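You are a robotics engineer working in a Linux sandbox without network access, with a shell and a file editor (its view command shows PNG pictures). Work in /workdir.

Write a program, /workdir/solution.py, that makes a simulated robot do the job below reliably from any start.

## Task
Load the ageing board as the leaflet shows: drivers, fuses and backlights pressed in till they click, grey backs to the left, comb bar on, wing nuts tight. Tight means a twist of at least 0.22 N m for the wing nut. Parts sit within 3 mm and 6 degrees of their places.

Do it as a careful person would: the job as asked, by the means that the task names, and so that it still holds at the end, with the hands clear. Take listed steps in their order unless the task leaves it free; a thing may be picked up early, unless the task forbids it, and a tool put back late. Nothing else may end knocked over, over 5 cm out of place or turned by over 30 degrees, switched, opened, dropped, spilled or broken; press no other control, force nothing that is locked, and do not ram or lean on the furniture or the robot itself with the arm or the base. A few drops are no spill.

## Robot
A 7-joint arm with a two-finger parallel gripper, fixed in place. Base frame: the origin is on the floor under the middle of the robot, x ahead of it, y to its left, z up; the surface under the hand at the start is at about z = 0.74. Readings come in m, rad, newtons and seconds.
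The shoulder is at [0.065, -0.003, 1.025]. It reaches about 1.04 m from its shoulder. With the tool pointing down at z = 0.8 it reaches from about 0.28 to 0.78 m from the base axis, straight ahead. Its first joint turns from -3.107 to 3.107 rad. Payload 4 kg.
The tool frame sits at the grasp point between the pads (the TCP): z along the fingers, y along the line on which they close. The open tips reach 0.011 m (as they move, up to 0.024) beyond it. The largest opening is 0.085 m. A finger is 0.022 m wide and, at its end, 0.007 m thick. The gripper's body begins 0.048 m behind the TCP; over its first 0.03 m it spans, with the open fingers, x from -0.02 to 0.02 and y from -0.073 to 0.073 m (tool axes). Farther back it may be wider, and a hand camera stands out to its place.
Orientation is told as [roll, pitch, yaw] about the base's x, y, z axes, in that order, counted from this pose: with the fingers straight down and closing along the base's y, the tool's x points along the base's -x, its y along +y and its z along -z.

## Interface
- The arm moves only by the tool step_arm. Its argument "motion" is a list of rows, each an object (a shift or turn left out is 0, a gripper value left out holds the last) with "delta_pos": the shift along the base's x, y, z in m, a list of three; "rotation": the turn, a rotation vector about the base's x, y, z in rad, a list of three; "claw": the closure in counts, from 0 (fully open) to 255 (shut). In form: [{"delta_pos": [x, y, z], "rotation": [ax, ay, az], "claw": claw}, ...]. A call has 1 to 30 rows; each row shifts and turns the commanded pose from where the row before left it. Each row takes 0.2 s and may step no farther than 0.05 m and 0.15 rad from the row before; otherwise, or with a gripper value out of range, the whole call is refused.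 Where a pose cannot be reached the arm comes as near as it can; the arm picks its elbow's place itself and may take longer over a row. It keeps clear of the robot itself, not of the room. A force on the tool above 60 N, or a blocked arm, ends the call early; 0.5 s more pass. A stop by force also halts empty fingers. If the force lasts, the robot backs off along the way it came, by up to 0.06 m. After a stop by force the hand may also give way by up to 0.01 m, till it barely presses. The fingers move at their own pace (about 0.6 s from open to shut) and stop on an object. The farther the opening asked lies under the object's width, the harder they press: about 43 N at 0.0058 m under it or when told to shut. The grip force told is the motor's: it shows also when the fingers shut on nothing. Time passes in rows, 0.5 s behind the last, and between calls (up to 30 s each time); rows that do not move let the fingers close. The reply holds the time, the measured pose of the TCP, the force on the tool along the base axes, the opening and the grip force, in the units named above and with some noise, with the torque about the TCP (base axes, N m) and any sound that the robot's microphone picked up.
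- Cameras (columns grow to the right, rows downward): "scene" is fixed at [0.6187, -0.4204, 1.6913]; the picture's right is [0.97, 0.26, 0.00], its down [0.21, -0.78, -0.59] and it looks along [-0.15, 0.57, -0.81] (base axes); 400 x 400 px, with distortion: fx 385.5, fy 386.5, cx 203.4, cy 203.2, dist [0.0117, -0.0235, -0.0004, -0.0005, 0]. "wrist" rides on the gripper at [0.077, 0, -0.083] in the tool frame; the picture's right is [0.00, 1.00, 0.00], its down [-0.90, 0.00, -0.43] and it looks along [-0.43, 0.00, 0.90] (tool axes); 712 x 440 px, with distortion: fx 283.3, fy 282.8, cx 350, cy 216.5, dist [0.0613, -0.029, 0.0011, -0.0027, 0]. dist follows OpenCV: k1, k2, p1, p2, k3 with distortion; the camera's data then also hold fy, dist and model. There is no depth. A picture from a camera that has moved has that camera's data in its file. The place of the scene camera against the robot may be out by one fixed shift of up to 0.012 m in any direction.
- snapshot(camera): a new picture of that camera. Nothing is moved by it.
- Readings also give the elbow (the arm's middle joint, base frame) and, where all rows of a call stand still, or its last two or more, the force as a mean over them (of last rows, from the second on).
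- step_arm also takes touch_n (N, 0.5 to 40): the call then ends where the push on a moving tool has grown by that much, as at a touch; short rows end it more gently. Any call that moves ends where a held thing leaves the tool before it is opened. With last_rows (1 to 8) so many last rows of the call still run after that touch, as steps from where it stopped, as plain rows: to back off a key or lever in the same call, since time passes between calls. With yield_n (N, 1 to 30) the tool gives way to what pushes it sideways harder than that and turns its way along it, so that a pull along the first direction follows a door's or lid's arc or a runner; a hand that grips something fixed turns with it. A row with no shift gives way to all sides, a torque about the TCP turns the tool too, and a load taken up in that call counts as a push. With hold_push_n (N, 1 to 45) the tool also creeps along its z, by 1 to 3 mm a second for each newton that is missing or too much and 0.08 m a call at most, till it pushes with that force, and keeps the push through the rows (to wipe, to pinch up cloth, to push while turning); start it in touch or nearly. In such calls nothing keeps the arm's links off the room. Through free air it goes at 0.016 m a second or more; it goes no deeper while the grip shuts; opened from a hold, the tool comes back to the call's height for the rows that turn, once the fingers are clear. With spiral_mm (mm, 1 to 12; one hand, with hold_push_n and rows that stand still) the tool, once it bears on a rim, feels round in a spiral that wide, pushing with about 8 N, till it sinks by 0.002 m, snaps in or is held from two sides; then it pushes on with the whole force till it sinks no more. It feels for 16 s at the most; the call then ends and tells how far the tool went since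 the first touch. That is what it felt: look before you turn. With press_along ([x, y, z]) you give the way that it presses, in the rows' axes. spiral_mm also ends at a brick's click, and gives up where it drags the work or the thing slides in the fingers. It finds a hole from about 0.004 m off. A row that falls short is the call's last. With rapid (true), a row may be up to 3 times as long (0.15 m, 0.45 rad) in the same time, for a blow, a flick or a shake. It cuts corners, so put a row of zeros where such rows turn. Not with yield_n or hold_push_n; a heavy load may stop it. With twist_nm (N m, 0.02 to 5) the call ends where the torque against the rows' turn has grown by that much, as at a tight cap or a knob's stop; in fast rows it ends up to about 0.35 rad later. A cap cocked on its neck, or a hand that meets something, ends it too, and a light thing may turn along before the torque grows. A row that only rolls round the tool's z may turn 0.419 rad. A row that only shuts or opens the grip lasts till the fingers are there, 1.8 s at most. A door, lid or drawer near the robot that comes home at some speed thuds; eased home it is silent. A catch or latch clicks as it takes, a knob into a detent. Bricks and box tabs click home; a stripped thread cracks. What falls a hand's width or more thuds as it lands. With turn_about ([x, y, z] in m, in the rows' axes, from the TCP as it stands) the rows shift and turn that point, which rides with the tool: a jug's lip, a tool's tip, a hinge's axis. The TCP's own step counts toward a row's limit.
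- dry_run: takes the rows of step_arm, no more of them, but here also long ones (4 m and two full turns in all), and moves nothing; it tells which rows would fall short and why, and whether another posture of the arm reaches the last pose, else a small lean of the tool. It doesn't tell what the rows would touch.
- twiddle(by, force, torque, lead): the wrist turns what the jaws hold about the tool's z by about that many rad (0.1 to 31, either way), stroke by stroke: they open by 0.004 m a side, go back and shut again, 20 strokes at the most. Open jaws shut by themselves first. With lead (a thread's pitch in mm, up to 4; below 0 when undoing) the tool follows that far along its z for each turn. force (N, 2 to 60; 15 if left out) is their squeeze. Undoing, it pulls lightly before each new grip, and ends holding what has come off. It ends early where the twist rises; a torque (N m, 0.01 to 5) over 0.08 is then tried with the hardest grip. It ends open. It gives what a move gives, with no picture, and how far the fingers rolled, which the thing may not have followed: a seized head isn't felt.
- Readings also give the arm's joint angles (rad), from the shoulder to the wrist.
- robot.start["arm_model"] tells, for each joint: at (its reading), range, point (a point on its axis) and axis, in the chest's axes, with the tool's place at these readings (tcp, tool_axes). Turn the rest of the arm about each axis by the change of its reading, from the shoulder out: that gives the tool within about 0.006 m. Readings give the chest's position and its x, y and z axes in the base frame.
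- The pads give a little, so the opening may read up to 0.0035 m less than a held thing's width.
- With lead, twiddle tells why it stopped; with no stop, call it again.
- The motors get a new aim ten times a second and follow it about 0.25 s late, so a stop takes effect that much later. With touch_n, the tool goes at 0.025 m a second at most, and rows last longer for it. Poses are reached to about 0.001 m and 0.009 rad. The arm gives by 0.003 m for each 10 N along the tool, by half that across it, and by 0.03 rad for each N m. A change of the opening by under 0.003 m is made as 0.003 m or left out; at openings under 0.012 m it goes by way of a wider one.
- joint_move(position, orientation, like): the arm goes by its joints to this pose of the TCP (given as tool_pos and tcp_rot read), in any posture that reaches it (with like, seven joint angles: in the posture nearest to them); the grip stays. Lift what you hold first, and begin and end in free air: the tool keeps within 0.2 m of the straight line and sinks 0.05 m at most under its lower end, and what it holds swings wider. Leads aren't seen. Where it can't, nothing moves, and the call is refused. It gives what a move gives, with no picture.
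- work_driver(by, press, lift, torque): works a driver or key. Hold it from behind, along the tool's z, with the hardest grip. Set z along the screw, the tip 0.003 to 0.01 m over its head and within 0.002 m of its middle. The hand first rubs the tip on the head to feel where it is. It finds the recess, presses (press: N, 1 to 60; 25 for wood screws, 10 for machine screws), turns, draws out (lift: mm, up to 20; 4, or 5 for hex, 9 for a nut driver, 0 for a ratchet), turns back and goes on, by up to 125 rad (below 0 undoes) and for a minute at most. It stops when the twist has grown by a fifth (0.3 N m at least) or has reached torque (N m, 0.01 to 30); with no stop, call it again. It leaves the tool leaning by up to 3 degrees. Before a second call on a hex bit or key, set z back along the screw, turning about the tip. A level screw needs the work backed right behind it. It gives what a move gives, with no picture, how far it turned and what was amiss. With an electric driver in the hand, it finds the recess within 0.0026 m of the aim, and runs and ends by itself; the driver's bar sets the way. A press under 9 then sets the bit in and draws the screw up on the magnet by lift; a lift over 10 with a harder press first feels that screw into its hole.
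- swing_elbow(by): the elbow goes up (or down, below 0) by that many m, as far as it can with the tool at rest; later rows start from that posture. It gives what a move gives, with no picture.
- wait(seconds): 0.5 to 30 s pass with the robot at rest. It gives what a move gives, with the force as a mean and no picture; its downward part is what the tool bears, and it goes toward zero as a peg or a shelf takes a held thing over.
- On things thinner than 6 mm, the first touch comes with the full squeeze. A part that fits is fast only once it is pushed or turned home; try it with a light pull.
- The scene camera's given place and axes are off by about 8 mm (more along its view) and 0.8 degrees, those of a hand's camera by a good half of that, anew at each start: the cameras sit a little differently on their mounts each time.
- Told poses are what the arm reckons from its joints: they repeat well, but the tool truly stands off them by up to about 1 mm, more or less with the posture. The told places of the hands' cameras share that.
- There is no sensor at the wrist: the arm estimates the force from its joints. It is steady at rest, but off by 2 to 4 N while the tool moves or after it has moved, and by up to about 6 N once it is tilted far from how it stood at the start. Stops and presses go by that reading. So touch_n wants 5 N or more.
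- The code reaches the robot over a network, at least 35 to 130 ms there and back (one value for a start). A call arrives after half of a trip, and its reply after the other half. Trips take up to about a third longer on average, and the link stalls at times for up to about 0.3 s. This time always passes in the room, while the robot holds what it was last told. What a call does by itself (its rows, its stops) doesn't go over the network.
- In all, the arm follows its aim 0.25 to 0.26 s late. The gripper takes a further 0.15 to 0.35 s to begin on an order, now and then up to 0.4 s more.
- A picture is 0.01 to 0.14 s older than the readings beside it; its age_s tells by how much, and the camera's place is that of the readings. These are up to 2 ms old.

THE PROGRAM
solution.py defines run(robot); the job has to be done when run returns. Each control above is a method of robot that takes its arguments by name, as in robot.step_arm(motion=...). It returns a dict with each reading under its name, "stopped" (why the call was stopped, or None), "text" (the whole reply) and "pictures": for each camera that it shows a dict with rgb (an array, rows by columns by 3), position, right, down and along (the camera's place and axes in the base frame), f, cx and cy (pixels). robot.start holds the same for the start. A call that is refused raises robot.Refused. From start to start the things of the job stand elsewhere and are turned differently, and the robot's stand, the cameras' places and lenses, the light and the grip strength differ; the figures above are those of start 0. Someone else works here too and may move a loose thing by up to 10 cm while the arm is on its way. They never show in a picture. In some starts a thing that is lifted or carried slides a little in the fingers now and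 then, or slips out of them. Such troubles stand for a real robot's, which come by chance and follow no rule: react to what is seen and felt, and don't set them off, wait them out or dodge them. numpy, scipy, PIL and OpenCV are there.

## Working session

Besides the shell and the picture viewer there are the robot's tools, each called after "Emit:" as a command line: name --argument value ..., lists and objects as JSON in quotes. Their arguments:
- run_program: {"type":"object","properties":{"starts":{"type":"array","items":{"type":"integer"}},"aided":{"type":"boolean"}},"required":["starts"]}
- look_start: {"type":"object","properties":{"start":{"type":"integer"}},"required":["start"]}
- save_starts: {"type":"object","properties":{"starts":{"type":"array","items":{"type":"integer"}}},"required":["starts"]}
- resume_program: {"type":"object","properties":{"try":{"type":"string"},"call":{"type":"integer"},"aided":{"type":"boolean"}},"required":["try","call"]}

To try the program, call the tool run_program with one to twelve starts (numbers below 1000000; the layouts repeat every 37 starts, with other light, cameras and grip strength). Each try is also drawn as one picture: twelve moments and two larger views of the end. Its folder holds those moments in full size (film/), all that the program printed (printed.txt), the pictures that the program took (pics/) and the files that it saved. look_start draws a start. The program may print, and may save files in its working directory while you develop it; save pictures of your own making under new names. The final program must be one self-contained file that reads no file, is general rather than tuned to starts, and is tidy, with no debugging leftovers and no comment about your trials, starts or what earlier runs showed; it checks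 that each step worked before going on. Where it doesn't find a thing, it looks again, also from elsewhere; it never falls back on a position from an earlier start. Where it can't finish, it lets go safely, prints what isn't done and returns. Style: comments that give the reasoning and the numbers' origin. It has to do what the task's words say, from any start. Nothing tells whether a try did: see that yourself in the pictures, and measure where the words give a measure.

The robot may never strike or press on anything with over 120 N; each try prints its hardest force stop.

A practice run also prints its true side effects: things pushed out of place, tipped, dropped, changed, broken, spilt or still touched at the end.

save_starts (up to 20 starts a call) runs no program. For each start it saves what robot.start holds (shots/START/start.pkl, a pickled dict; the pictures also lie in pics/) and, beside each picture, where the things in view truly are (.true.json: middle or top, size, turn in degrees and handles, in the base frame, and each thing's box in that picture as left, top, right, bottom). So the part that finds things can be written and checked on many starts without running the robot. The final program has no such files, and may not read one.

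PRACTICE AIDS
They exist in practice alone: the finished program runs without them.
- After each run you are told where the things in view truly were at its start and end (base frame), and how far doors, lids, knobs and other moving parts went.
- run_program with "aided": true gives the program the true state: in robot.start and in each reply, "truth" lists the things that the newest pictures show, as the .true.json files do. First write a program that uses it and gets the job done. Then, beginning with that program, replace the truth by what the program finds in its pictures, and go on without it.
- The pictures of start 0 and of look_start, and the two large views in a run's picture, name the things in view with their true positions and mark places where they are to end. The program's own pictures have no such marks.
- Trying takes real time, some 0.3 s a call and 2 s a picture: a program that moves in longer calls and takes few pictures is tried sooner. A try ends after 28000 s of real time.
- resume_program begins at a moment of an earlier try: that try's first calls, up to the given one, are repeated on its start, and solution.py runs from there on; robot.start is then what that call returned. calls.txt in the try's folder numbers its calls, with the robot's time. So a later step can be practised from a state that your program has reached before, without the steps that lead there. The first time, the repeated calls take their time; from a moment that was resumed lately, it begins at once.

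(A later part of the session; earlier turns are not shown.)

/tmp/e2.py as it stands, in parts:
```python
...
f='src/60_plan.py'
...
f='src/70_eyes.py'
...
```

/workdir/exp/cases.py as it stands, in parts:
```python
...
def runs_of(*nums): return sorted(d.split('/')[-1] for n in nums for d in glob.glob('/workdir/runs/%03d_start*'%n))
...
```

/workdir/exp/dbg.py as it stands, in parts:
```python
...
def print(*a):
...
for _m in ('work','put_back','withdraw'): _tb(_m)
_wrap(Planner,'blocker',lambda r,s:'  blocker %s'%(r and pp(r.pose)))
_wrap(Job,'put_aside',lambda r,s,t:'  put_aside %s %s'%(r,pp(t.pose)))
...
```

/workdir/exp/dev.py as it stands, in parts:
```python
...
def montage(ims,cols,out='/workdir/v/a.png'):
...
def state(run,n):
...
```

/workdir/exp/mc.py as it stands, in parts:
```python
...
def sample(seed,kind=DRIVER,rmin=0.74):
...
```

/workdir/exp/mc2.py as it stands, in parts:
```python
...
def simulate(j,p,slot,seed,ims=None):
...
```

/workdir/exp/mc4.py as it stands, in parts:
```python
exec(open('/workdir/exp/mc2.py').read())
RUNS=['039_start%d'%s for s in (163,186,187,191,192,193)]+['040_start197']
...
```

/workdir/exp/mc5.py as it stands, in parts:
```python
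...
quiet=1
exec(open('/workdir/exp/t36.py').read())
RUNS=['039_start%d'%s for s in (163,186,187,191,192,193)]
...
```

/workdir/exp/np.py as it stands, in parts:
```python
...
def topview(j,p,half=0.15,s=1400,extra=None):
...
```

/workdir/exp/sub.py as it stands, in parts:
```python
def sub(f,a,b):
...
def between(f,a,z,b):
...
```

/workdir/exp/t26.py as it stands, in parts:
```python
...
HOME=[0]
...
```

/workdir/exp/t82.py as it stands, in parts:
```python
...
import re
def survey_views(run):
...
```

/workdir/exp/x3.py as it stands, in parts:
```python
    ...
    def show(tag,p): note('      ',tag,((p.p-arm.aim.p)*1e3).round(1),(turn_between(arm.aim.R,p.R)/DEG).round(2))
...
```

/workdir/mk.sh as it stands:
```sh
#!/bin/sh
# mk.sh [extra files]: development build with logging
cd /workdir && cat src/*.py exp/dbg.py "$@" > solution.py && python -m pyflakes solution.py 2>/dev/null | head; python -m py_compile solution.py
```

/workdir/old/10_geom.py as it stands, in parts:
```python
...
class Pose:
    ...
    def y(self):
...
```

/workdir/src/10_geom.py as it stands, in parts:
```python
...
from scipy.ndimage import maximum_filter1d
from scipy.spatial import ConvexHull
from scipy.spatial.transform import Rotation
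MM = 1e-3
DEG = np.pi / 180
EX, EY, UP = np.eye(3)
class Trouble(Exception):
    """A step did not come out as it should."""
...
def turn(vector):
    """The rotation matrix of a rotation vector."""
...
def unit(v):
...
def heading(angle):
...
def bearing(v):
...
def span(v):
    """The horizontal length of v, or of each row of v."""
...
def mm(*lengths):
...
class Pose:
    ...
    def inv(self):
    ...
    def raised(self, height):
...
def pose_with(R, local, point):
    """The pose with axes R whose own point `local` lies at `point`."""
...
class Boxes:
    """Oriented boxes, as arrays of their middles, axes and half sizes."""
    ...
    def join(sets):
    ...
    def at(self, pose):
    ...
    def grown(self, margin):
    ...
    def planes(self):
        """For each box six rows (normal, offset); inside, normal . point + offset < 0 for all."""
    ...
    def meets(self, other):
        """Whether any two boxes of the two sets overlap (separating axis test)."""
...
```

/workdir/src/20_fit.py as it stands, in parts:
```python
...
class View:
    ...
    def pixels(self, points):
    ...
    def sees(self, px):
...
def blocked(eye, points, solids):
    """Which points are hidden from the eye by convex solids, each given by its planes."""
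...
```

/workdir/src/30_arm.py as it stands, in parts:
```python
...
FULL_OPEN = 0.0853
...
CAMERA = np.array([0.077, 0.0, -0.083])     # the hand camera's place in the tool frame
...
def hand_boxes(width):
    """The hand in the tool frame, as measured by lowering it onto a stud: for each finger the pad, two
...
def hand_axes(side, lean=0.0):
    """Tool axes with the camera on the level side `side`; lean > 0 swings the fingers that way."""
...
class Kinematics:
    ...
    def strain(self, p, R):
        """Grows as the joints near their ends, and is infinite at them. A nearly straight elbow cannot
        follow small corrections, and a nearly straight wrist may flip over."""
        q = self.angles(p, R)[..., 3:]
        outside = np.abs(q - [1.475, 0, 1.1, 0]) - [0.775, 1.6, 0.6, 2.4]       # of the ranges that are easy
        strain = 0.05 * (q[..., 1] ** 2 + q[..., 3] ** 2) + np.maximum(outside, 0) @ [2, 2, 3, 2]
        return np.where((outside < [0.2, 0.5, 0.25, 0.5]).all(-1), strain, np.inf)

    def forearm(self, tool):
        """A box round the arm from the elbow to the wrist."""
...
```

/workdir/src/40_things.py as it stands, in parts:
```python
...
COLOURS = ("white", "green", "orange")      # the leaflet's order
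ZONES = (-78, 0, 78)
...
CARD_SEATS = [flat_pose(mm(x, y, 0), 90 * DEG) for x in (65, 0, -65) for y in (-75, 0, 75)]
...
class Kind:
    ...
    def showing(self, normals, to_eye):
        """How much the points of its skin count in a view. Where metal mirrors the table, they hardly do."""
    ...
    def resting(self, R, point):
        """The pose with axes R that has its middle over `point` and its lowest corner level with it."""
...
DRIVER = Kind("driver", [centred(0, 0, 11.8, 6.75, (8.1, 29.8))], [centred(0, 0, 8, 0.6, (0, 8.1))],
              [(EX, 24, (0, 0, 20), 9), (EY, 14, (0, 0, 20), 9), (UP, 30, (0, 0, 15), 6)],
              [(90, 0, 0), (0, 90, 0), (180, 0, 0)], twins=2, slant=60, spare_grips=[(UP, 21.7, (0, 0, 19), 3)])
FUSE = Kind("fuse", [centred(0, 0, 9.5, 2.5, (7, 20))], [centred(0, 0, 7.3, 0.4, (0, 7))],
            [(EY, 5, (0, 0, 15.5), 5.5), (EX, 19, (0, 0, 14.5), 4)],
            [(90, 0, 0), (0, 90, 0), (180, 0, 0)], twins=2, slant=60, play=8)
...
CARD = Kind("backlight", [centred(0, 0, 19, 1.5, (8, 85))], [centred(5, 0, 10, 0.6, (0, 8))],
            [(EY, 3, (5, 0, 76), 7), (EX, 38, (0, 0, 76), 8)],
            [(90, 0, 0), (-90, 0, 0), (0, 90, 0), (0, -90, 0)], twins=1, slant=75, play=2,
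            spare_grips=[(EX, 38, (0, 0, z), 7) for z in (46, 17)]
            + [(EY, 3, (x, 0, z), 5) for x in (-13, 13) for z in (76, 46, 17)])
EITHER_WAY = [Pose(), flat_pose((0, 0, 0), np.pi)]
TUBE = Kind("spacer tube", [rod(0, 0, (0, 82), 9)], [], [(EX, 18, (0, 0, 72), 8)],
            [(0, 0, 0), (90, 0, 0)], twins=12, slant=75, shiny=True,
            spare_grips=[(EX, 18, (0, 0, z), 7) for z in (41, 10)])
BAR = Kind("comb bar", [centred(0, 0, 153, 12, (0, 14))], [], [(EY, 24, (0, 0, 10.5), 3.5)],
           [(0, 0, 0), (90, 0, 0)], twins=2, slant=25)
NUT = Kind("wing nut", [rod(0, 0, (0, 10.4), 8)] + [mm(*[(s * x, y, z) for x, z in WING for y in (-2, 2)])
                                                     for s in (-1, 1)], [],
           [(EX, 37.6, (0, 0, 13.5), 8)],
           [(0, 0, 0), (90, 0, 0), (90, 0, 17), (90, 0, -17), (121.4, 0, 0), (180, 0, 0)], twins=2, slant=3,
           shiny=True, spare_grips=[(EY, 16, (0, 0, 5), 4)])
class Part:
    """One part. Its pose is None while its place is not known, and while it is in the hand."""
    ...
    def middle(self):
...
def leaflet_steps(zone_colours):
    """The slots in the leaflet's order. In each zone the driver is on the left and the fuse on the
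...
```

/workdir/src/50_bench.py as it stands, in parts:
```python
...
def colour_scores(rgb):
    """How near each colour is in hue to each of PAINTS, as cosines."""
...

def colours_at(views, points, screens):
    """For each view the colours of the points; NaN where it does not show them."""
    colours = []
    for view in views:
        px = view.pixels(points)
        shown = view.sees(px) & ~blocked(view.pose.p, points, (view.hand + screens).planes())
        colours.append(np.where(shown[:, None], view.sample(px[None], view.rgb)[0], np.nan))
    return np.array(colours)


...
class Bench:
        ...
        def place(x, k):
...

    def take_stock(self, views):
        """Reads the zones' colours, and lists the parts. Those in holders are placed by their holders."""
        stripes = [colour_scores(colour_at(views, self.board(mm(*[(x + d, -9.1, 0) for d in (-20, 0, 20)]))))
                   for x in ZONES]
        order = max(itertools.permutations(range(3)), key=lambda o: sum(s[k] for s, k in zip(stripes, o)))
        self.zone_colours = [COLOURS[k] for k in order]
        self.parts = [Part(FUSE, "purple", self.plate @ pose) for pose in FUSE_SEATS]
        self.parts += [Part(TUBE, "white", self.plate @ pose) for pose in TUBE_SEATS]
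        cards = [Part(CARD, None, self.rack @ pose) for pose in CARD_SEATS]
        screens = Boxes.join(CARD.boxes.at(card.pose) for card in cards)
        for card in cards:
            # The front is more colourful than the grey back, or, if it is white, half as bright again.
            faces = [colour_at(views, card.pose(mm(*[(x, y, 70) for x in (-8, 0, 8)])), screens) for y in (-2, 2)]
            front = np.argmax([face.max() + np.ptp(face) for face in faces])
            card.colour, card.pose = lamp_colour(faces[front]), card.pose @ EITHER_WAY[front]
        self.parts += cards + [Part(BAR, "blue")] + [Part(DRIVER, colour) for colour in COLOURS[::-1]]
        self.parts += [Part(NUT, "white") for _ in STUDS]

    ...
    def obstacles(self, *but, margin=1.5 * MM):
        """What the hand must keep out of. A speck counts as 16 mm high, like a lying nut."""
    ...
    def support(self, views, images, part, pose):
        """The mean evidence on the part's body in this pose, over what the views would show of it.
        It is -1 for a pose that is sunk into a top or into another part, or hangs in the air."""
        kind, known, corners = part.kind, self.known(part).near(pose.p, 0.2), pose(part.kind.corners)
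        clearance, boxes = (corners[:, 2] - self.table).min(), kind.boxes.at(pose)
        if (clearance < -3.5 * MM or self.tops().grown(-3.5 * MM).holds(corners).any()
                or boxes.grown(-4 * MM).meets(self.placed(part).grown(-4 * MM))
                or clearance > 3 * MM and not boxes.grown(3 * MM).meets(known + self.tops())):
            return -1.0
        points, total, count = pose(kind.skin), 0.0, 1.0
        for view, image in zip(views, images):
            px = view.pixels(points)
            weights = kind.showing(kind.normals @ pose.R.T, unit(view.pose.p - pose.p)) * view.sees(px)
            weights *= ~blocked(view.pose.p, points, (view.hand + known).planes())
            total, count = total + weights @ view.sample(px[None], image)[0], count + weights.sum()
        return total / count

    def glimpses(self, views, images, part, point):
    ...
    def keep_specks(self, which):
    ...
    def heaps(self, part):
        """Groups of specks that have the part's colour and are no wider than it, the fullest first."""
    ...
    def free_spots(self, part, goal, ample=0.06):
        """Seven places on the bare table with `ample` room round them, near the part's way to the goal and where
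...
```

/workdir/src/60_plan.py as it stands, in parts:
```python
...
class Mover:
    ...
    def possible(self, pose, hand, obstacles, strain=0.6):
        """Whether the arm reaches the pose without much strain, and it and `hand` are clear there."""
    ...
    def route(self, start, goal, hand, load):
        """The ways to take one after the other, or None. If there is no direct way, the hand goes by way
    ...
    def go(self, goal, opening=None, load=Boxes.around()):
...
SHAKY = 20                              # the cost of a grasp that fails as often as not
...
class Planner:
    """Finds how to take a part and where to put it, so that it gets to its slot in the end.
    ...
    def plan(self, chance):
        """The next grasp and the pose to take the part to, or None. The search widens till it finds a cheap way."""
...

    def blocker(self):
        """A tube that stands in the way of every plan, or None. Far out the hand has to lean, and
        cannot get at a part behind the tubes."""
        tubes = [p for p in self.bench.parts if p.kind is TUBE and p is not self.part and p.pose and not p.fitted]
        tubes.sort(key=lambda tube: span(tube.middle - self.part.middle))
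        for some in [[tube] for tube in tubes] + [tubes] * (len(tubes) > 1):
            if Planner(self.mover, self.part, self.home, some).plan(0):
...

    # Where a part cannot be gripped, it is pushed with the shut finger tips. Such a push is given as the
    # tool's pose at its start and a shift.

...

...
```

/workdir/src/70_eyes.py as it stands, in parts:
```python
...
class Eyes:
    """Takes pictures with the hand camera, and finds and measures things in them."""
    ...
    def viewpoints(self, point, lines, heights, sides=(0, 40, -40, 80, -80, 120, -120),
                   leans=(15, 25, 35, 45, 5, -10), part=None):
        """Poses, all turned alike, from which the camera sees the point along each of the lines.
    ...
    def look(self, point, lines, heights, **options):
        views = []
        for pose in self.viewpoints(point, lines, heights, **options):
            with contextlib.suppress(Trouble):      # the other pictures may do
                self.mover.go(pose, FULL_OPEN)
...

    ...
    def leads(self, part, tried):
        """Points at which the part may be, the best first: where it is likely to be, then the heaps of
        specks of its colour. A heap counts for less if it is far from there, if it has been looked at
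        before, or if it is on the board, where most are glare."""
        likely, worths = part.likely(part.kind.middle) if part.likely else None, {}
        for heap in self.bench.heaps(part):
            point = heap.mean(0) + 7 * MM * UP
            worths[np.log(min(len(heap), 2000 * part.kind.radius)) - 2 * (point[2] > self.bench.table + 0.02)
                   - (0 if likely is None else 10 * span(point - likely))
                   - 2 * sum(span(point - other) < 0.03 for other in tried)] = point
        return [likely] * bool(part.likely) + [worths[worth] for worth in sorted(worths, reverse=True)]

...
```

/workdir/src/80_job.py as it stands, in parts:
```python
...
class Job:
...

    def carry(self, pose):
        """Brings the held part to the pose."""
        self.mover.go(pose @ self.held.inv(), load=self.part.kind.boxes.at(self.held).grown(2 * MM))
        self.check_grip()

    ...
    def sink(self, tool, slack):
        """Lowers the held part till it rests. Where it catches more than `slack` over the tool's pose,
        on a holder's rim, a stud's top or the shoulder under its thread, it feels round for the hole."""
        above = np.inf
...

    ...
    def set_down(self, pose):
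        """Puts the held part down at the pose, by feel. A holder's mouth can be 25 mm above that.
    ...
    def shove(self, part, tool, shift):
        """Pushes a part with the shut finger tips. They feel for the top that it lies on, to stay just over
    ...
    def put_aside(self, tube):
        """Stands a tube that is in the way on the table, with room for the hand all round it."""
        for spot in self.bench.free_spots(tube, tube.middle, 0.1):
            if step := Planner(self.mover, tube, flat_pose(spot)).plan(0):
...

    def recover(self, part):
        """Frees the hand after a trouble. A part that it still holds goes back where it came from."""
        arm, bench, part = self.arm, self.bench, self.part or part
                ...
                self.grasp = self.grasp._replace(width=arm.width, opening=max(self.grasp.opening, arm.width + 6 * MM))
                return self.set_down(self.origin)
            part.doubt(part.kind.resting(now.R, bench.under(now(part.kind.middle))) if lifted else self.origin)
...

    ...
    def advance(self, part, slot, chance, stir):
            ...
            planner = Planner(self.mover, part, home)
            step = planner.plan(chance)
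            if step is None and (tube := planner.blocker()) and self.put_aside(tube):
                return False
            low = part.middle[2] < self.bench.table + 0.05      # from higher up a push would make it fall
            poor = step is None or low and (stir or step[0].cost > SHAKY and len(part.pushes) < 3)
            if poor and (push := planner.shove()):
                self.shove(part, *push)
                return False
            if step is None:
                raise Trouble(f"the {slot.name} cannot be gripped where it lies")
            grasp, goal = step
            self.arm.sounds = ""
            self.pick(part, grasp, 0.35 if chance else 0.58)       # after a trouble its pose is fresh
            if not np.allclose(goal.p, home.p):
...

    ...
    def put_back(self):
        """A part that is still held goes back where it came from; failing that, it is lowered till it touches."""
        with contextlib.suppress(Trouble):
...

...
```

View /workdir/v/a.png

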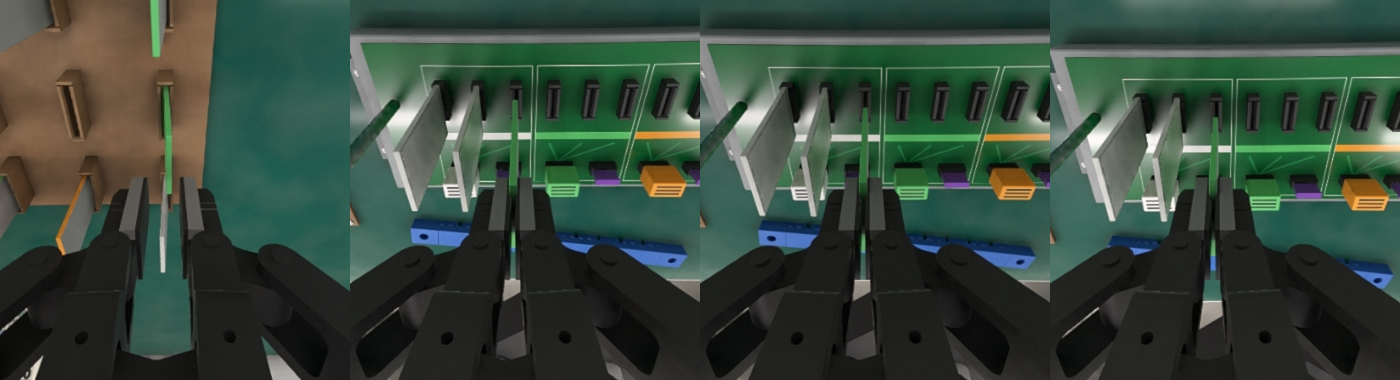

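```bash
cd /workdir; cat exp/t36.py; cat > exp/t83.py <<'E'
quiet=1
exec(open('/workdir/exp/t36.py').read())
j=state('056_start27',77); b=j.bench; pt=np.array([.954,.210,.748])
obst,hand=b.obstacles(margin=0).grown(12*MM),hand_boxes(FULL_OPEN); K=j.arm.kinematics
print('shoulder',K.shoulder,'in leaflet frame',b.leaflet.inv()(pt),'board',b.board.inv()(pt))
for h in (0.17,0.26):
  for lean in (35,45,55,65):
    row=[]
    for side in (-40,-20,0,20,40):
        R=hand_axes(heading(bearing(pt)+side*DEG),lean*DEG); s=''
        for sight in Eyes.TRIPLE@R.T:
            p=pose_with(R,CAMERA,pt+sight*h/sight[2]); st=K.strain(p.p,p.R)
            s+='R' if st>0.6 else 'C' if hand.at(p).meets(obst) else 'F' if K.forearm(p).meets(obst) else '.'
        row.append(s)
    print(h,lean,row)
p=[q for q in b.parts if q.kind is DRIVER and q.colour=='white'][0]
slot=leaflet_steps(b.zone_colours)[0]; HOME[0]=b.board@slot.pose
for yaw in (65,245):
    p.pose=DRIVER.resting(turn(UP*yaw*DEG)@DRIVER.rests[0],np.array([.949,.212,b.table])); b.keep_specks(span(b.specks-p.middle)>0.04)
    P=Planner(j.mover,p,HOME[0]); r=P.plan(0); print(show(r,p)); 
    if not r: print('blocker',P.blocker(),'shove',P.shove())
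montage([topview(j,p,0.3,1200)],1)
E
python exp/t83.py
```

```text
# t36.py run:n ... : why there is no plan (first NOPLAN at or after picture n)
__name__='x'
import os
exec(open('/workdir/exp/np.py').read()); exec(open('/workdir/exp/t26.py').read().split("exec(open('/workdir/exp/dev.py').read())")[1].split("if __name__")[0])
def case(a):
    run,n=a.split(':'); run=run.replace('s','_start'); n=int(n); k=None
    for l in open(f'/workdir/runs/{run}/log.txt'):
        m=re.match(r'    #(\d+) picture',l)
        if m: k=int(m[1])
        if l.startswith('== '): slot=l[3:].strip()
        if l.startswith('  ENTER') and k>=n: break
    ns=[e['n'] for e in loadlog(run) if e['n']>=k]
    return scene(run,k,slot,parse_pose(l))
if 'quiet' not in globals():
  ims=[]
  for a in sys.argv[1:]:
    j,p,slot=case(a); b=j.bench; HOME[0]=b.board@slot.pose; P=Planner(j.mover,p,HOME[0])
    G=list(grasps_of(p.kind,p.pose,b.under(p.middle)[2],p.kind.grips+p.kind.spare_grips,SHIFTS))
    t=time.time(); d=P.topple() or P.shove(); t=time.time()-t
    print(a,p.kind.name,pp(p.pose),'spots',len(P.spots),'holders',len(b.empty_holders(p)),len(G),collections.Counter(why(P,g,p.pose) for g in G).most_common(5),show(P.plan(0),p),d and ((d[1]*1e3).round(),round(stance(d[0])[1]/DEG)),'%.0fs'%t)
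    im=topview(j,p,float(os.environ.get("W",0.15)),float(os.environ.get("S",1100)),d and p.kind.boxes.at(p.pose.shifted(d[1]))+hand_boxes(MM)[[0,4,9]].at(d[0])); cv2.putText(im,a,(5,20),0,0.5,(0,0,255),1); ims.append(im)
  montage(ims,4)
shoulder [ 0.06  -0.     1.025] in leaflet frame [0.296 0.053 0.007] board [ 0.375  0.183 -0.015]
0.17 35 ['RRC', 'CRC', 'CRC', 'CRC', 'CRR']
0.17 45 ['RRC', 'CCR', 'RRR', 'RC.', 'CRR']
0.17 55 ['RRC', 'CCR', 'RRR', 'RR.', '.CR']
0.17 65 ['RCR', 'RRR', 'RRR', 'RRR', 'RCR']
0.26 35 ['RR.', 'CR.', '.R.', '.R.', '.RR']
0.26 45 ['RR.', '..R', 'R.R', 'R..', '.RR']
0.26 55 ['R..', '..R', 'RRR', 'R..', '..R']
0.26 65 ['R.R', '.RR', 'RRR', 'RR.', 'R.R']
None
blocker None shove (<x.Pose object at 0x7f30015c65f0>, array([-0.014,  0.014,  0.   ]))
None
blocker None shove None
```

View /workdir/v/a.png

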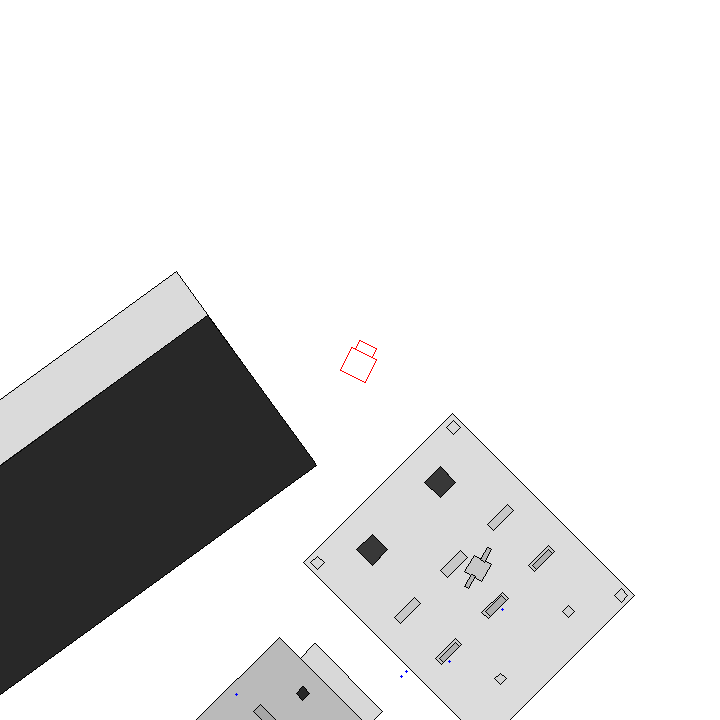

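```bash
cd /workdir; cp -r src old/src_055; cat exp/sub.py; cat exp/mc2.py; cat exp/t43.py; cat exp/cmp.py; nproc; free -g | head -2; for r in 034 036 038 039 040 044 054; do echo $r $(ls runs/${r}_start*/pics/*.png 2>/dev/null | wc -l); done
```

```text
def sub(f,a,b):
    f='/workdir/'+f; s=open(f).read(); assert s.count(a)==1,(f,a,s.count(a)); open(f,'w').write(s.replace(a,b))
def between(f,a,z,b):
    f='/workdir/'+f; s=open(f).read(); assert s.count(a)==1,(f,a,s.count(a)); i=s.index(a); k=s.index(z,i) if z else len(s); open(f,'w').write(s[:i]+b+s[k:])
exec(open('/workdir/exp/mc.py').read())
def simulate(j,p,slot,seed,ims=None):
    rng=np.random.default_rng(seed); b=j.bench; out=[]; HOME[0]=b.board@slot.pose
    for _ in range(8):
        t=time.time(); P=Planner(j.mover,p,HOME[0])
        if P.plan(0): return out+['PLAN']
        if tube:=P.blocker():
            for spot in b.free_spots(tube,tube.middle,0.1):
                if step:=Planner(j.mover,tube,flat_pose(spot)).plan(0):
                    tube.pose=flat_pose(spot); out.append('TUBE%s%s(%.0fs)'%('' if np.allclose(step[1].p,spot) else '?',(b.board.inv()(spot)[:2]*1e3).round(),time.time()-t)); break
            else: out.append('tubestuck')
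            if step: continue
        d=P.shove()
        if ims is not None: ims.append(topview(j,p,0.25,600,d and p.kind.boxes.at(p.pose.shifted(d[1]))+hand_boxes(MM)[[0,4,9]].at(d[0])))
        if not d: return out+['STUCK']
        out.append('push%s/%.0f(%.0fs)'%((d[1][:2]*1e3).round(),np.arccos(-d[0].z[2])/DEG,time.time()-t)); p.pushes.append((p.middle,unit(d[1])))
        solid=(b.known(p)+b.tops()); w=unit(d[1]); L=np.linalg.norm(d[1])*rng.uniform(0.6,1); da=rng.uniform(-30,30)*DEG
        for k in range(int(L/MM)):
            q=p.pose.shifted(w*MM).turned(UP*da*MM/L,p.middle)
            if solid.grown(-0.5*MM).holds(q(p.kind.shell[::6])).sum()>solid.grown(-0.5*MM).holds(p.pose(p.kind.shell[::6])).sum(): break
            p.pose=q
        p.pose=p.kind.resting(p.pose.R,b.under(p.middle))
    return out+['LOOP']
if sys.argv[0].endswith('mc2.py'):
  ims=[]
  for seed in map(int,sys.argv[1:]):
    j,p,slot=sample(seed); print(seed,'r=%.3f'%span(p.middle),*simulate(j,p,slot,seed,ims),flush=True)
  if ims: montage(ims[:20],5)
# t43.py part/parts runs: replay examines offline (first triple only), print outcome; compare between versions
exec(open('/workdir/exp/dev.py').read())
def examines(run):
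    out=[]; L=open(f'/workdir/runs/{run}/log.txt').read().split('\n'); likely=None
    for i,l in enumerate(L):
        m=re.match(r'  examine for (\w+) (.*) at \[(.*?)\]',l)
        if not m: continue
        ns=[]; ent=None; lk=None
        for k in L[i+1:]:
            if k.startswith(('  examine','  plan','==','FAILED','  refit')): break
            if k.endswith('picture') and len(ns)<3: ns.append(int(k.split()[0][1:]))
            if k.startswith('  match') and ' g=1 ' in k and lk is None: lk=k
            if k.startswith('  ENTER'): ent=k; break
        if len(ns)==3: out.append((run,ns,m[1],m[2],np.array(m[3].split(),float)*MM,ent,lk))
    return out
def parse_pose(s):
    a,b=re.findall(r'\[(.*?)\]',s)[:2]
    return Pose(np.array(a.split(),float)*MM,Rotation.from_euler('ZYX',np.array(b.split(),float),degrees=True).as_matrix())
@functools.cache
def rim_of(run):
    es=[e for e in loadlog(run)]; k=next(i for i,e in enumerate(es) if e['fix'][3] is not None and len(e['specks'][0])); j=state(run,es[k]['n'])
    j.bench.find_rim([view_of(run,e,j.eyes.mount) for e in es[:k]]); return j.bench.rim
def replay(c,verbose=False):
    run,ns,col,name,pt,ent,lk=c; j=state(run,ns[0]); b=j.bench; views=[view_of(run,n) for n in ns]
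    if hasattr(b,'find_rim'): b.rim=rim_of(run)
    part=[p for p in b.parts if (p.kind.name,p.colour)==(name,col) and p.pose is None][0]
    got=[]; b.enter=lambda p,P: got.append((p,P)); calls=[views,[]]; j.eyes.look=lambda *a,**k: calls.pop(0)
    sc=[]; f=j.eyes.match
    def g(*a):
        r=f(*a); sc.append((r[0],a[2].kind.name,r[1]))
        if verbose: print('   %.2f'%r[0],a[2].kind.name,len(a[3]),pp(r[1]))
        return r
    j.eyes.match=g; t=time.time(); j.eyes.examine(part,pt)
    best=max(sc,key=lambda s:s[0]) if sc else (0,'',None)
    old=ent and parse_pose(ent); same=old and best[2] and np.linalg.norm(old(KINDS[best[1]].middle)-best[2](KINDS[best[1]].middle))<3*MM
    return '%s:%d %s | %s %.2f %s %s %.0fs'%(run.replace('_start','s'),ns[0],name,best[1],best[0],'same' if same else 'DIFF' if old else 'none','' if same or not best[2] else (best[2].p*1e3).round(),time.time()-t)
if __name__=='__main__':
    if ':' in sys.argv[1]:
        for a in sys.argv[1:]:
            run,n=a.split(':'); print(replay([c for c in examines(run.replace('s','_start')) if c[1][0]>=int(n)][0],True))
    else:
        k,n=map(int,sys.argv[1].split('/')); cs=[c for r in runs_of(*map(int,sys.argv[2:])) for c in examines(r)]
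        for c in cs[k::n]: print(replay(c),flush=True)
import sys
def rd(p): return {l.split()[0]:l.strip() for k in '01' for l in open('/tmp/%s%s.txt'%(p,k)) if '|' in l}
a,b=rd(sys.argv[1]),rd(sys.argv[2]); import re
sc=lambda l:float(re.search(r'(-?\d\.\d\d)',l.split('|')[1])[1])
print(len(a),len(b),[sum('same' in l and sc(l)>0.7 for l in x.values()) for x in (a,b)],[sum(int(l.split()[-1][:-1]) for l in x.values()) for x in (a,b)])
for k in a:
    if k in b and ((sc(a[k])>0.7)!=(sc(b[k])>0.7) or ('same' in a[k])!=('same' in b[k]) and max(sc(a[k]),sc(b[k]))>0.55 or 'same' not in b[k] and sc(b[k])>0.55): print(a[k],'=>',b[k].split('|')[1])
2
               total        used        free      shared  buff/cache   available
Mem:               3           0           3           0           0           3
034 1051
036 1621
038 1622
039 1918
040 1642
044 1853
054 1768
```

```bash
cd /workdir; cat > /tmp/e.py <<'E'
exec(open('/workdir/exp/sub.py').read())
sub('src/50_bench.py','''        It is -1 for a pose that is sunk into a top or into another part, or hangs in the air."""''',
'''        It is -1 for a pose that is sunk into a top or into another part, or hangs in the air. It also
        falls towards that if less than a fifth would show: so little fits some edge nearly anywhere."""''')
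sub('src/50_bench.py','''        points, total, count = pose(kind.skin), 0.0, 1.0
        for view, image in zip(views, images):
            px = view.pixels(points)
            weights = kind.showing(kind.normals @ pose.R.T, unit(view.pose.p - pose.p)) * view.sees(px)
            weights *= ~blocked(view.pose.p, points, (view.hand + known).planes())
            total, count = total + weights @ view.sample(px[None], image)[0], count + weights.sum()
        return total / count
''','''        points, total, shown, whole = pose(kind.skin), 0.0, 1.0, 0.0
        for view, image in zip(views, images):
            px = view.pixels(points)
            weights = kind.showing(kind.normals @ pose.R.T, unit(view.pose.p - pose.p))
            whole += weights.sum()
            weights *= view.sees(px) & ~blocked(view.pose.p, points, (view.hand + known).planes())
            total, shown = total + weights @ view.sample(px[None], image)[0], shown + weights.sum()
        lacking = max(0, whole / 5 - shown)
        return (total - lacking) / (shown + lacking)
''')
between('src/50_bench.py','''        cards = [Part(CARD, None, self.rack @ pose) for pose in CARD_SEATS]''','''        self.parts += [Part(NUT''',
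'''        self.parts += self.read_cards(views) + [Part(BAR, "blue")] + [Part(DRIVER, colour) for colour in COLOURS[::-1]]
''')
sub('src/50_bench.py','''    def take_stock(self, views):''','''    def read_cards(self, views):
        """The backlights in the rack. The front is more colourful than the grey back, or, if it is white, half as
        bright again. A face counts only from 12 degrees off edge-on; below that, the top edge blurs into it."""
        poses, fronts = [self.rack @ seat for seat in CARD_SEATS], []
        screens = Boxes.join(CARD.boxes.at(pose) for pose in poses)
        for k, pose in enumerate(poses):
            faces = [colour_at([view for view in views if side * pose.y @ unit(view.pose.p - pose.p) > 0.18],
                               pose(mm(*[(x, 2 * side, 64) for x in (-8, 0, 8)])), screens) for side in (-1, 1)]
            front = np.argmax([face.max() + np.ptp(face) for face in faces])
            poses[k] = pose @ EITHER_WAY[front]
            fronts.append(faces[front])
        return [Part(CARD, colour, pose) for colour, pose in zip(shared_out(fronts), poses)]

    def take_stock(self, views):''')
between('src/50_bench.py','''        stripes = [colour_scores(''','''        self.parts = [Part(FUSE''',
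'''        stripes = [self.board(mm(*[(x + d, -9.1, 0) for d in (-20, 0, 20)])) for x in ZONES]
        self.zone_colours = shared_out([colour_at(views, points) for points in stripes])
''')
sub('src/50_bench.py','''def colours_at(views''','''def shared_out(rgbs):
    """The lamp colours that fit some samples best if each occurs equally often."""
    choices = np.arange(len(rgbs)) % 3
    return [COLOURS[k] for k in choices[linear_sum_assignment(-colour_scores(rgbs)[:, choices])[1]]]


def colours_at(views''')
sub('src/10_geom.py','''from scipy.spatial import ConvexHull''','''from scipy.optimize import linear_sum_assignment
from scipy.spatial import ConvexHull''')
between('src/70_eyes.py','''        """Points at which the part may be''','''        return [likely] *''',
'''        """Points at which the part may be, the best first: where it is likely to be, then the heaps of
        specks of its colour. A heap counts for less if it has been looked at before, or if it is on the
        board, where most are glare. Every other time, so does one far from the likely place."""
        likely, worths = part.likely(part.kind.middle) if part.likely else None, {}
        for heap in self.bench.heaps(part):
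            point = heap.mean(0) + 7 * MM * UP
            worths[np.log(min(len(heap), 2000 * part.kind.radius)) - 2 * (point[2] > self.bench.table + 0.02)
                   - (10 * span(point - likely) if part.likely and len(tried) % 2 else 0)
                   - 2 * sum(span(point - other) < 0.03 for other in tried)] = point
''')
sub('src/30_arm.py','''        follow small corrections, and a nearly straight wrist may flip over."""''','''        follow small corrections, and a nearly straight wrist may flip over. In the last 0.15 m of the
        arm's reach no posture is easy, so there more is put up with."""''')
sub('src/30_arm.py','''        return np.where((outside <''','''        strain *= np.interp(np.linalg.norm(p - self.shoulder, axis=-1), (0.87, 0.93), (1, 0.35))
        return np.where((outside <''')
sub('src/70_eyes.py','''        views = []
        for pose in self.viewpoints(point, lines, heights, **options):
''','''        """Pictures of the point along the lines. Far out, the hand has to turn anew for each."""
        views = []
        for pose in (self.viewpoints(point, lines, heights, **options)
                     or sum((self.viewpoints(point, [line], heights, **options) for line in lines), [])):
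''')
E
python /tmp/e.py; python exp/t83.py; cat exp/mc.py; cat > exp/t84.py <<'E'
__name__='x'
exec(open('/workdir/exp/t82.py').read())
worst=[]
for run in runs_of(*map(int,sys.argv[1:])):
    try: j,V=survey_views(run)
    except Exception as e: print(run,'skip',repr(e)[:50]); continue
    b=j.bench; F=[]; ca=colour_at
    def colour_at(*a): F.append(ca(*a)); return F[-1]
    cs=b.read_cards(V); colour_at=ca
    s=''.join(p.colour[0]+('' if p.pose.y@b.board.x<0 else '!') for p in cs)
    m=np.array([f.max()+np.ptp(f) for f in F]).reshape(9,2); sc=np.sort(colour_scores(np.array(F)[::2])[:,:3],1)
    print(run,s,'margin %.0f'%(m[:,0]-m[:,1]).min(),'front min %.0f back max %.0f'%(m[:,0].min(),m[:,1].max()),'unseen',(m==0).sum(0),'hue %.3f'%(sc[:,2]-sc[:,1]).min(),flush=True)
E
python exp/t84.py 34 36 38 39 40 44 54 56 > /tmp/cards.txt; awk '{print $2}' /tmp/cards.txt | sort | uniq -c; sort -k4 -n /tmp/cards.txt | head -8; sort -k15 -n /tmp/cards.txt | head -4; grep -c 'unseen \[0 0' /tmp/cards.txt; grep -v 'unseen \[0' /tmp/cards.txt
```

```text
shoulder [ 0.06  -0.     1.025] in leaflet frame [0.296 0.053 0.007] board [ 0.375  0.183 -0.015]
0.17 35 ['RRC', 'CRC', 'CRC', 'CRC', 'CRR']
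0.17 45 ['RRC', 'CCR', 'RCR', 'RC.', 'CRR']
0.17 55 ['RRC', 'CCR', 'RRR', 'RC.', '.CR']
0.17 65 ['RCR', 'RRR', 'RRR', 'RRR', 'RCR']
0.26 35 ['RR.', 'CR.', '.R.', '.R.', '.RR']
0.26 45 ['RR.', '..R', 'R.R', 'R..', '.RR']
0.26 55 ['R..', '..R', 'RRR', 'R..', '..R']
0.26 65 ['R.R', '.RR', 'RRR', 'RR.', 'R.R']
None
blocker None shove (<x.Pose object at 0x7fba9d0dfbd0>, array([-0.019, -0.005,  0.   ]))
None
blocker None shove (<x.Pose object at 0x7fba9d0df8c0>, array([-0.019, -0.005,  0.   ]))
import os
quiet=1
exec(open('/workdir/exp/t36.py').read())
RUNS=['032_start%d'%s for s in (114,118,121,125,127,129)]
def sample(seed,kind=DRIVER,rmin=0.74):
    rng=np.random.default_rng(seed)
    j,p,slot=setup(RUNS[seed%len(RUNS)],int(rng.integers(3)) if kind is DRIVER else 18+int(rng.integers(2))); b=j.bench
    b.keep_specks(np.zeros(len(b.specks),bool))
    while True:
        q=b.plate.p+np.append(rng.uniform(-0.27,0.27,2),0)
        if span(q-b.plate.p)>0.27 or not rmin<span(q)<0.925: continue
        R=turn(UP*rng.uniform(0,6.28))@(DRIVER.rests[int(rng.random()<0.15)] if kind is DRIVER else NUT.rests[rng.choice([1,2])])
        P=kind.resting(R,b.under(q))
        if kind.boxes.at(P).grown(-0.5*MM).meets(b.known(p)+b.tops()) or b.inland(q[None])[0]<0.03: continue
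        p.pose=P; p.measured=True; return j,p,slot
def anyg(j,p,slot,shifts=SHIFTS):
    b=j.bench; P=Planner(j.mover,p,b.board@slot.pose)
    return any(P.works(g,p.pose) for sh in (SHIFTS[:1],shifts[1:]) for g in grasps_of(p.kind,p.pose,b.under(p.middle)[2],p.kind.grips+p.kind.spare_grips,sh))
def skewed(j,p,slot,offs,shifts=SHIFTS[:1]+SHIFTS[-4:-3]):
    P0=p.pose
    try:
        for a in offs:
            p.pose=P0.turned(UP*a*DEG,p.middle)
            if anyg(j,p,slot,shifts): return abs(a)
    finally: p.pose=P0
def notubes(j,p,slot,f):
    T=[(t,t.pose) for t in j.bench.parts if t.kind is TUBE]
    for t,_ in T: t.pose=None
    r=f()
    for t,P in T: t.pose=P
    return r
if sys.argv[0].endswith('mc.py'):
  for seed in range(int(sys.argv[1]),int(sys.argv[2])):
    j,p,slot=sample(seed)
    if anyg(j,p,slot): print(seed,'ok',flush=True); continue
    offs=(10,-10,20,-20,30,-30,45)
    print(seed,'r=%.3f'%span(p.middle),(j.bench.plate.inv()(p.middle)[:2]*1e3).round(),'skew',skewed(j,p,slot,offs),'notubes',notubes(j,p,slot,lambda:anyg(j,p,slot)),'both',notubes(j,p,slot,lambda:skewed(j,p,slot,(0,)+offs)),flush=True)
      2 skip
     78 wogowoggw
039_start195 skip AssertionError()
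040_start199 skip IndexError('list index out of range')
036_start153 wogowoggw margin 34 front min 166 back max 136 unseen [0 1] hue 0.049
038_start170 wogowoggw margin 34 front min 161 back max 134 unseen [0 0] hue 0.043
039_start194 wogowoggw margin 35 front min 161 back max 127 unseen [0 1] hue 0.052
040_start206 wogowoggw margin 37 front min 169 back max 134 unseen [0 1] hue 0.053
040_start196 wogowoggw margin 38 front min 164 back max 135 unseen [0 0] hue 0.051
044_start227 wogowoggw margin 38 front min 163 back max 130 unseen [0 1] hue 0.054
039_start195 skip AssertionError()
040_start199 skip IndexError('list index out of range')
044_start233 wogowoggw margin 44 front min 170 back max 129 unseen [0 0] hue 0.040
054_start223 wogowoggw margin 43 front min 164 back max 128 unseen [0 0] hue 0.040
13
039_start195 skip AssertionError()
040_start199 skip IndexError('list index out of range')Traceback (most recent call last):
  File "/workdir/exp/t84.py", line 9, in <module>
    cs=b.read_cards(V); colour_at=ca
  File "/workdir/src/50_bench.py", line 213, in read_cards
    faces = [colour_at([view for view in views if side * pose.y @ unit(view.pose.p - pose.p) > 0.18],
             ~~~~~~~~~^^^^^^^^^^^^^^^^^^^^^^^^^^^^^^^^^^^^^^^^^^^^^^^^^^^^^^^^^^^^^^^^^^^^^^^^^^^^^^^
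                       pose(mm(*[(x, 2 * side, 64) for x in (-8, 0, 8)])), screens) for side in (-1, 1)]
                       ^^^^^^^^^^^^^^^^^^^^^^^^^^^^^^^^^^^^^^^^^^^^^^^^^^^^^^^^^^^^
  File "/workdir/exp/t84.py", line 8, in colour_at
    def colour_at(*a): F.append(ca(*a)); return F[-1]
                                ~~^^^^
  File "/workdir/src/50_bench.py", line 40, in colour_at
    seen = colours[~np.isnan(colours[..., 0])]
                             ~~~~~~~^^^^^^^^
IndexError: index 0 is out of bounds for axis 0 with size 0
```

```bash
cd /workdir; cat > /tmp/e.py <<'E'
exec(open('/workdir/exp/sub.py').read())
sub('src/50_bench.py','''    return np.array(colours)
''','''    return np.reshape(colours, (-1, len(points), 3))
''')
sub('exp/mc.py','def sample(seed,kind=DRIVER,rmin=0.74):',"def sample(seed,kind=DRIVER,rmin=float(os.environ.get('RMIN',0.74)),rmax=float(os.environ.get('RMAX',0.925))):")
sub('exp/mc.py','<0.925: continue','<rmax: continue')
sub('exp/mc.py',"RUNS=['032_start%d'%s for s in (114,118,121,125,127,129)]","RUNS=os.environ['RUNS'].split() if 'RUNS' in os.environ else ['032_start%d'%s for s in (114,118,121,125,127,129)]")
E
python /tmp/e.py; python exp/t84.py 56; grep -n 'def setup' -A12 exp/np.py exp/t26.py | head -40; cat > exp/t85.py <<'E'
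exec(open('/workdir/exp/mc2.py').read())
ims=[]
for yaw in (65,245):
    j=state('056_start27',77); b=j.bench
    p=[q for q in b.parts if q.kind is DRIVER and q.colour=='white'][0]; slot=leaflet_steps(b.zone_colours)[0]
    p.pose=DRIVER.resting(turn(UP*yaw*DEG)@DRIVER.rests[0],np.array([.949,.212,b.table])); b.keep_specks(span(b.specks-p.middle)>0.04)
    print(yaw,*simulate(j,p,slot,yaw,ims),flush=True)
montage(ims,4)
E
python exp/t85.py
```

```text
056_start27 wogowoggw margin 45 front min 166 back max 123 unseen [0 1] hue 0.053
056_start34 wogowoggw margin 43 front min 170 back max 130 unseen [0 1] hue 0.056
056_start35 wogowoggw margin 54 front min 175 back max 127 unseen [0 4] hue 0.051
exp/t26.py:8:def setup(run,k):
exp/t26.py-9-    """the bench with slots 0..k-1 filled"""
exp/t26.py-10-    n=[int(l.split('#')[1].split()[0]) for l in open(f'/workdir/runs/{run}/log.txt').read().split('== white driver')[1].split('\n') if 'picture' in l][0]
exp/t26.py-11-    j=state(run,n); b=j.bench; slots=leaflet_steps(b.zone_colours)
exp/t26.py-12-    for s in slots[:k+1]:
exp/t26.py-13-        p=[p for p in b.parts if (p.kind,p.colour,p.fitted)==(s.kind,s.colour,False)][0]
exp/t26.py-14-        if s is not slots[k]: p.pose=b.board@s.pose; p.fitted=True
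exp/t26.py-15-    return j,p,slots[k]
exp/t26.py-16-def chain(j,p,slot):
exp/t26.py-17-    out=[]; b=j.bench; HOME[0]=b.board@slot.pose
exp/t26.py-18-    for _ in range(5):
exp/t26.py-19-        t=time.time(); r=Planner(j.mover,p,b.board@slot.pose).plan(0); out.append('%s (%.0fs)'%(show(r,p),time.time()-t))
exp/t26.py-20-        if not r or 'HOME' in out[-1]: break
65 push[-19.  -5.]/48(16s) STUCK
245 push[-19.  -5.]/48(13s) STUCK
```

```bash
cd /workdir; export OMP_NUM_THREADS=1 RUNS="056_start27 056_start34" RMIN=0.91 RMAX=1.0; (timeout 500 python exp/mc2.py $(seq 0 2 30) > /tmp/m0.txt 2>&1 &  timeout 500 python exp/mc2.py $(seq 1 2 31) > /tmp/m1.txt 2>&1; wait); cat /tmp/m0.txt /tmp/m1.txt | cut -c1-250
```

```text
Traceback (most recent call last):
  File "/workdir/exp/mc2.py", line 27, in <module>
    j,p,slot=sample(seed); print(seed,'r=%.3f'%span(p.middle),*simulate(j,p,slot,seed,ims),flush=True)
             ~~~~~~^^^^^^
  File "<string>", line 7, in sample
  File "<string>", line 9, in setup
IndexError: list index out of range
1 r=0.961 PLAN
3 r=0.915 PLAN
5 r=0.968 TUBE[-548.  -95.](7s) PLAN
7 r=0.991 PLAN
9 r=0.960 PLAN
11 r=0.963 PLAN
13 r=0.997 PLAN
15 r=0.974 PLAN
17 r=0.972 TUBE[-548.  -95.](10s) PLAN
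19 r=0.934 PLAN
21 r=0.919 PLAN
23 r=0.966 push[-61.  35.]/48(10s) PLAN
25 r=0.975 PLAN
27 r=0.980 push[-68.  18.]/48(10s) PLAN
29 r=0.974 PLAN
31 r=0.928 PLAN
```

```bash
cd /workdir; cat > /tmp/e.py <<'E'
exec(open('/workdir/exp/sub.py').read())
between('src/60_plan.py','''    def blocker(self):''','''    # Where a part cannot be gripped''','''    def blocker(self, means):
        """A tube without which means(planner) would find something, or None. Far out the hand has to
        lean, and cannot get at a part behind the tubes."""
        tubes = [p for p in self.bench.parts if p.kind is TUBE and p is not self.part and p.pose and not p.fitted]
        tubes.sort(key=lambda tube: span(tube.middle - self.part.middle))
        for some in [[tube] for tube in tubes] + [tubes] * (len(tubes) > 1):
            if means(Planner(self.mover, self.part, self.home, some)):
                return some[0]
        return None

''')
between('src/80_job.py','''            step = planner.plan(chance)
''','''            grasp, goal = step''','''            step = planner.plan(chance)
            if step is None and self.put_aside(planner.blocker(lambda other: other.plan(0))):
                return False
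            low = part.middle[2] < self.bench.table + 0.05      # from higher up a push would make it fall
            poor = step is None or low and (stir or step[0].cost > SHAKY and len(part.pushes) < 3)
            if poor and (push := planner.shove()):
                self.shove(part, *push)
                return False
            if step is None and self.put_aside(planner.blocker(Planner.shove)):
                return False
            if step is None:
                raise Trouble(f"the {slot.name} cannot be gripped where it lies")
''')
sub('src/80_job.py','''        """Stands a tube that is in the way on the table, with room for the hand all round it."""
        for spot in self.bench.free_spots(tube, tube.middle, 0.1):''','''        """Stands the tube, if there is one, on the table, with room for the hand all round it."""
        for spot in self.bench.free_spots(tube, tube.middle, 0.1) if tube else ():''')
sub('exp/mc2.py','''        if tube:=P.blocker():''','''        if tube:=P.blocker(lambda o:o.plan(0)) or not P.shove() and P.blocker(Planner.shove):''')
sub('exp/dbg.py',"'blocker',lambda r,s:","'blocker',lambda r,s,m:")
sub('exp/t26.py',"""    n=[int(""","""    n=77 if run=='056_start27' else [int(""")
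E
python /tmp/e.py; export OMP_NUM_THREADS=1 RUNS="056_start27 056_start34" RMIN=0.91 RMAX=1.0; (timeout 560 python exp/mc2.py $(seq 0 2 40) > /tmp/m0.txt 2>&1 &  python exp/t85.py; cp v/a.png v/b.png; wait); cat /tmp/m0.txt | cut -c1-250
```

```text
65 push[-19.  -5.]/48(27s) TUBE[-547. -132.](30s) push[  -0. -120.]/48(18s) PLAN
245 push[-19.  -5.]/48(24s) TUBE[-547. -132.](22s) push[  -0. -120.]/48(12s) PLAN
0 r=0.978 push[-85. -85.]/48(19s) PLAN
2 r=0.916 PLAN
4 r=0.914 PLAN
6 r=0.980 PLAN
8 r=0.994 TUBE[-547. -132.](19s) push[  -0. -120.]/48(10s) PLAN
10 r=0.955 TUBE[-547. -132.](9s) PLAN
12 r=0.998 PLAN
14 r=0.981 TUBE[-547. -132.](11s) PLAN
16 r=0.931 PLAN
18 r=0.974 push[ -60. -104.]/48(9s) PLAN
20 r=0.994 TUBE[-547. -132.](12s) PLAN
22 r=0.930 PLAN
24 r=0.969 push[-10.  17.]/48(29s) TUBE[-547. -132.](12s) PLAN
26 r=0.955 TUBE[-547. -132.](7s) PLAN
28 r=0.921 PLAN
30 r=0.966 PLAN
32 r=0.992 PLAN
34 r=0.968 PLAN
36 r=0.970 TUBE[-547. -132.](10s) PLAN
38 r=0.956 PLAN
40 r=0.932 TUBE[-547. -132.](9s) PLAN
```

View /workdir/v/b.png

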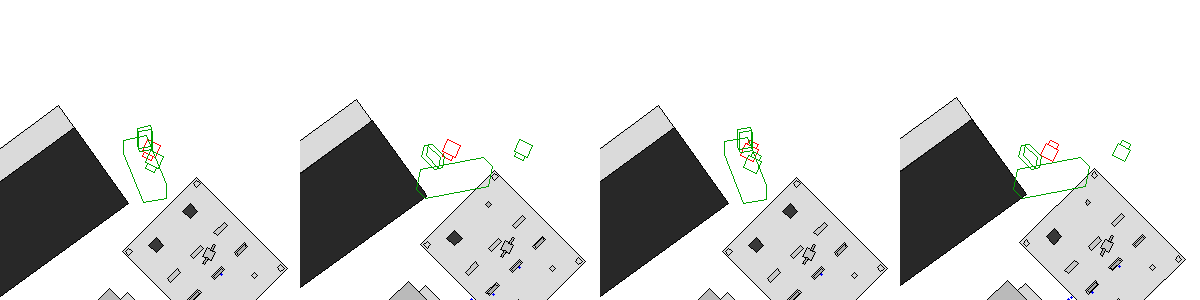

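```bash
cd /workdir; cat > /tmp/e.py <<'E'
exec(open('/workdir/exp/sub.py').read())
sub('src/80_job.py','''    def recover(self, part):
        """Frees the hand after a trouble. A part that it still holds goes back where it came from."""''','''    def refuge(self):
        """Where to put the held part after a trouble: back where it came from or, if it has turned too far
        in the grip for that, on a free spot as it is."""
        arm, kind, now = self.arm, self.part.kind, self.arm.pose @ self.held
        spots = self.bench.free_spots(Part(kind, self.part.colour, now), now.p)
        hand, obstacles = hand_boxes(arm.width), self.bench.obstacles().grown(-4 * MM)
        for pose in [self.origin] + [kind.resting(turn(UP * (bearing(spot) - bearing(now.p))) @ now.R, spot)
                                     for spot in spots]:
            tool = pose @ self.held.inv()
            if (self.mover.possible(tool, hand, obstacles, 1.5)
                    and self.mover.route(arm.aim, tool.raised(0.04), hand, self.load_boxes())):
                return pose
        return self.origin

    def recover(self, part):
        """Frees the hand after a trouble."""''')
sub('src/80_job.py','return self.set_down(self.origin)','return self.set_down(self.refuge())')
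sub('src/80_job.py','''    def carry(self, pose):
        """Brings the held part to the pose."""
        self.mover.go(pose @ self.held.inv(), load=self.part.kind.boxes.at(self.held).grown(2 * MM))''','''    def load_boxes(self):
        return self.part.kind.boxes.at(self.held).grown(2 * MM)

    def carry(self, pose):
        """Brings the held part to the pose."""
        self.mover.go(pose @ self.held.inv(), load=self.load_boxes())''')
sub('src/80_job.py','''"""A part that is still held goes back where it came from; failing that, it is lowered till it touches."""''','''"""A part that is still held is put down in a safe place; failing that, it is lowered till it touches."""''')
E
python /tmp/e.py; echo "_wrap(Job,'refuge',lambda r,s:'  refuge %s'%('origin' if r is s.origin else pp(r)))" >> exp/dbg.py; ./mk.sh
```

```text
(no output)
```

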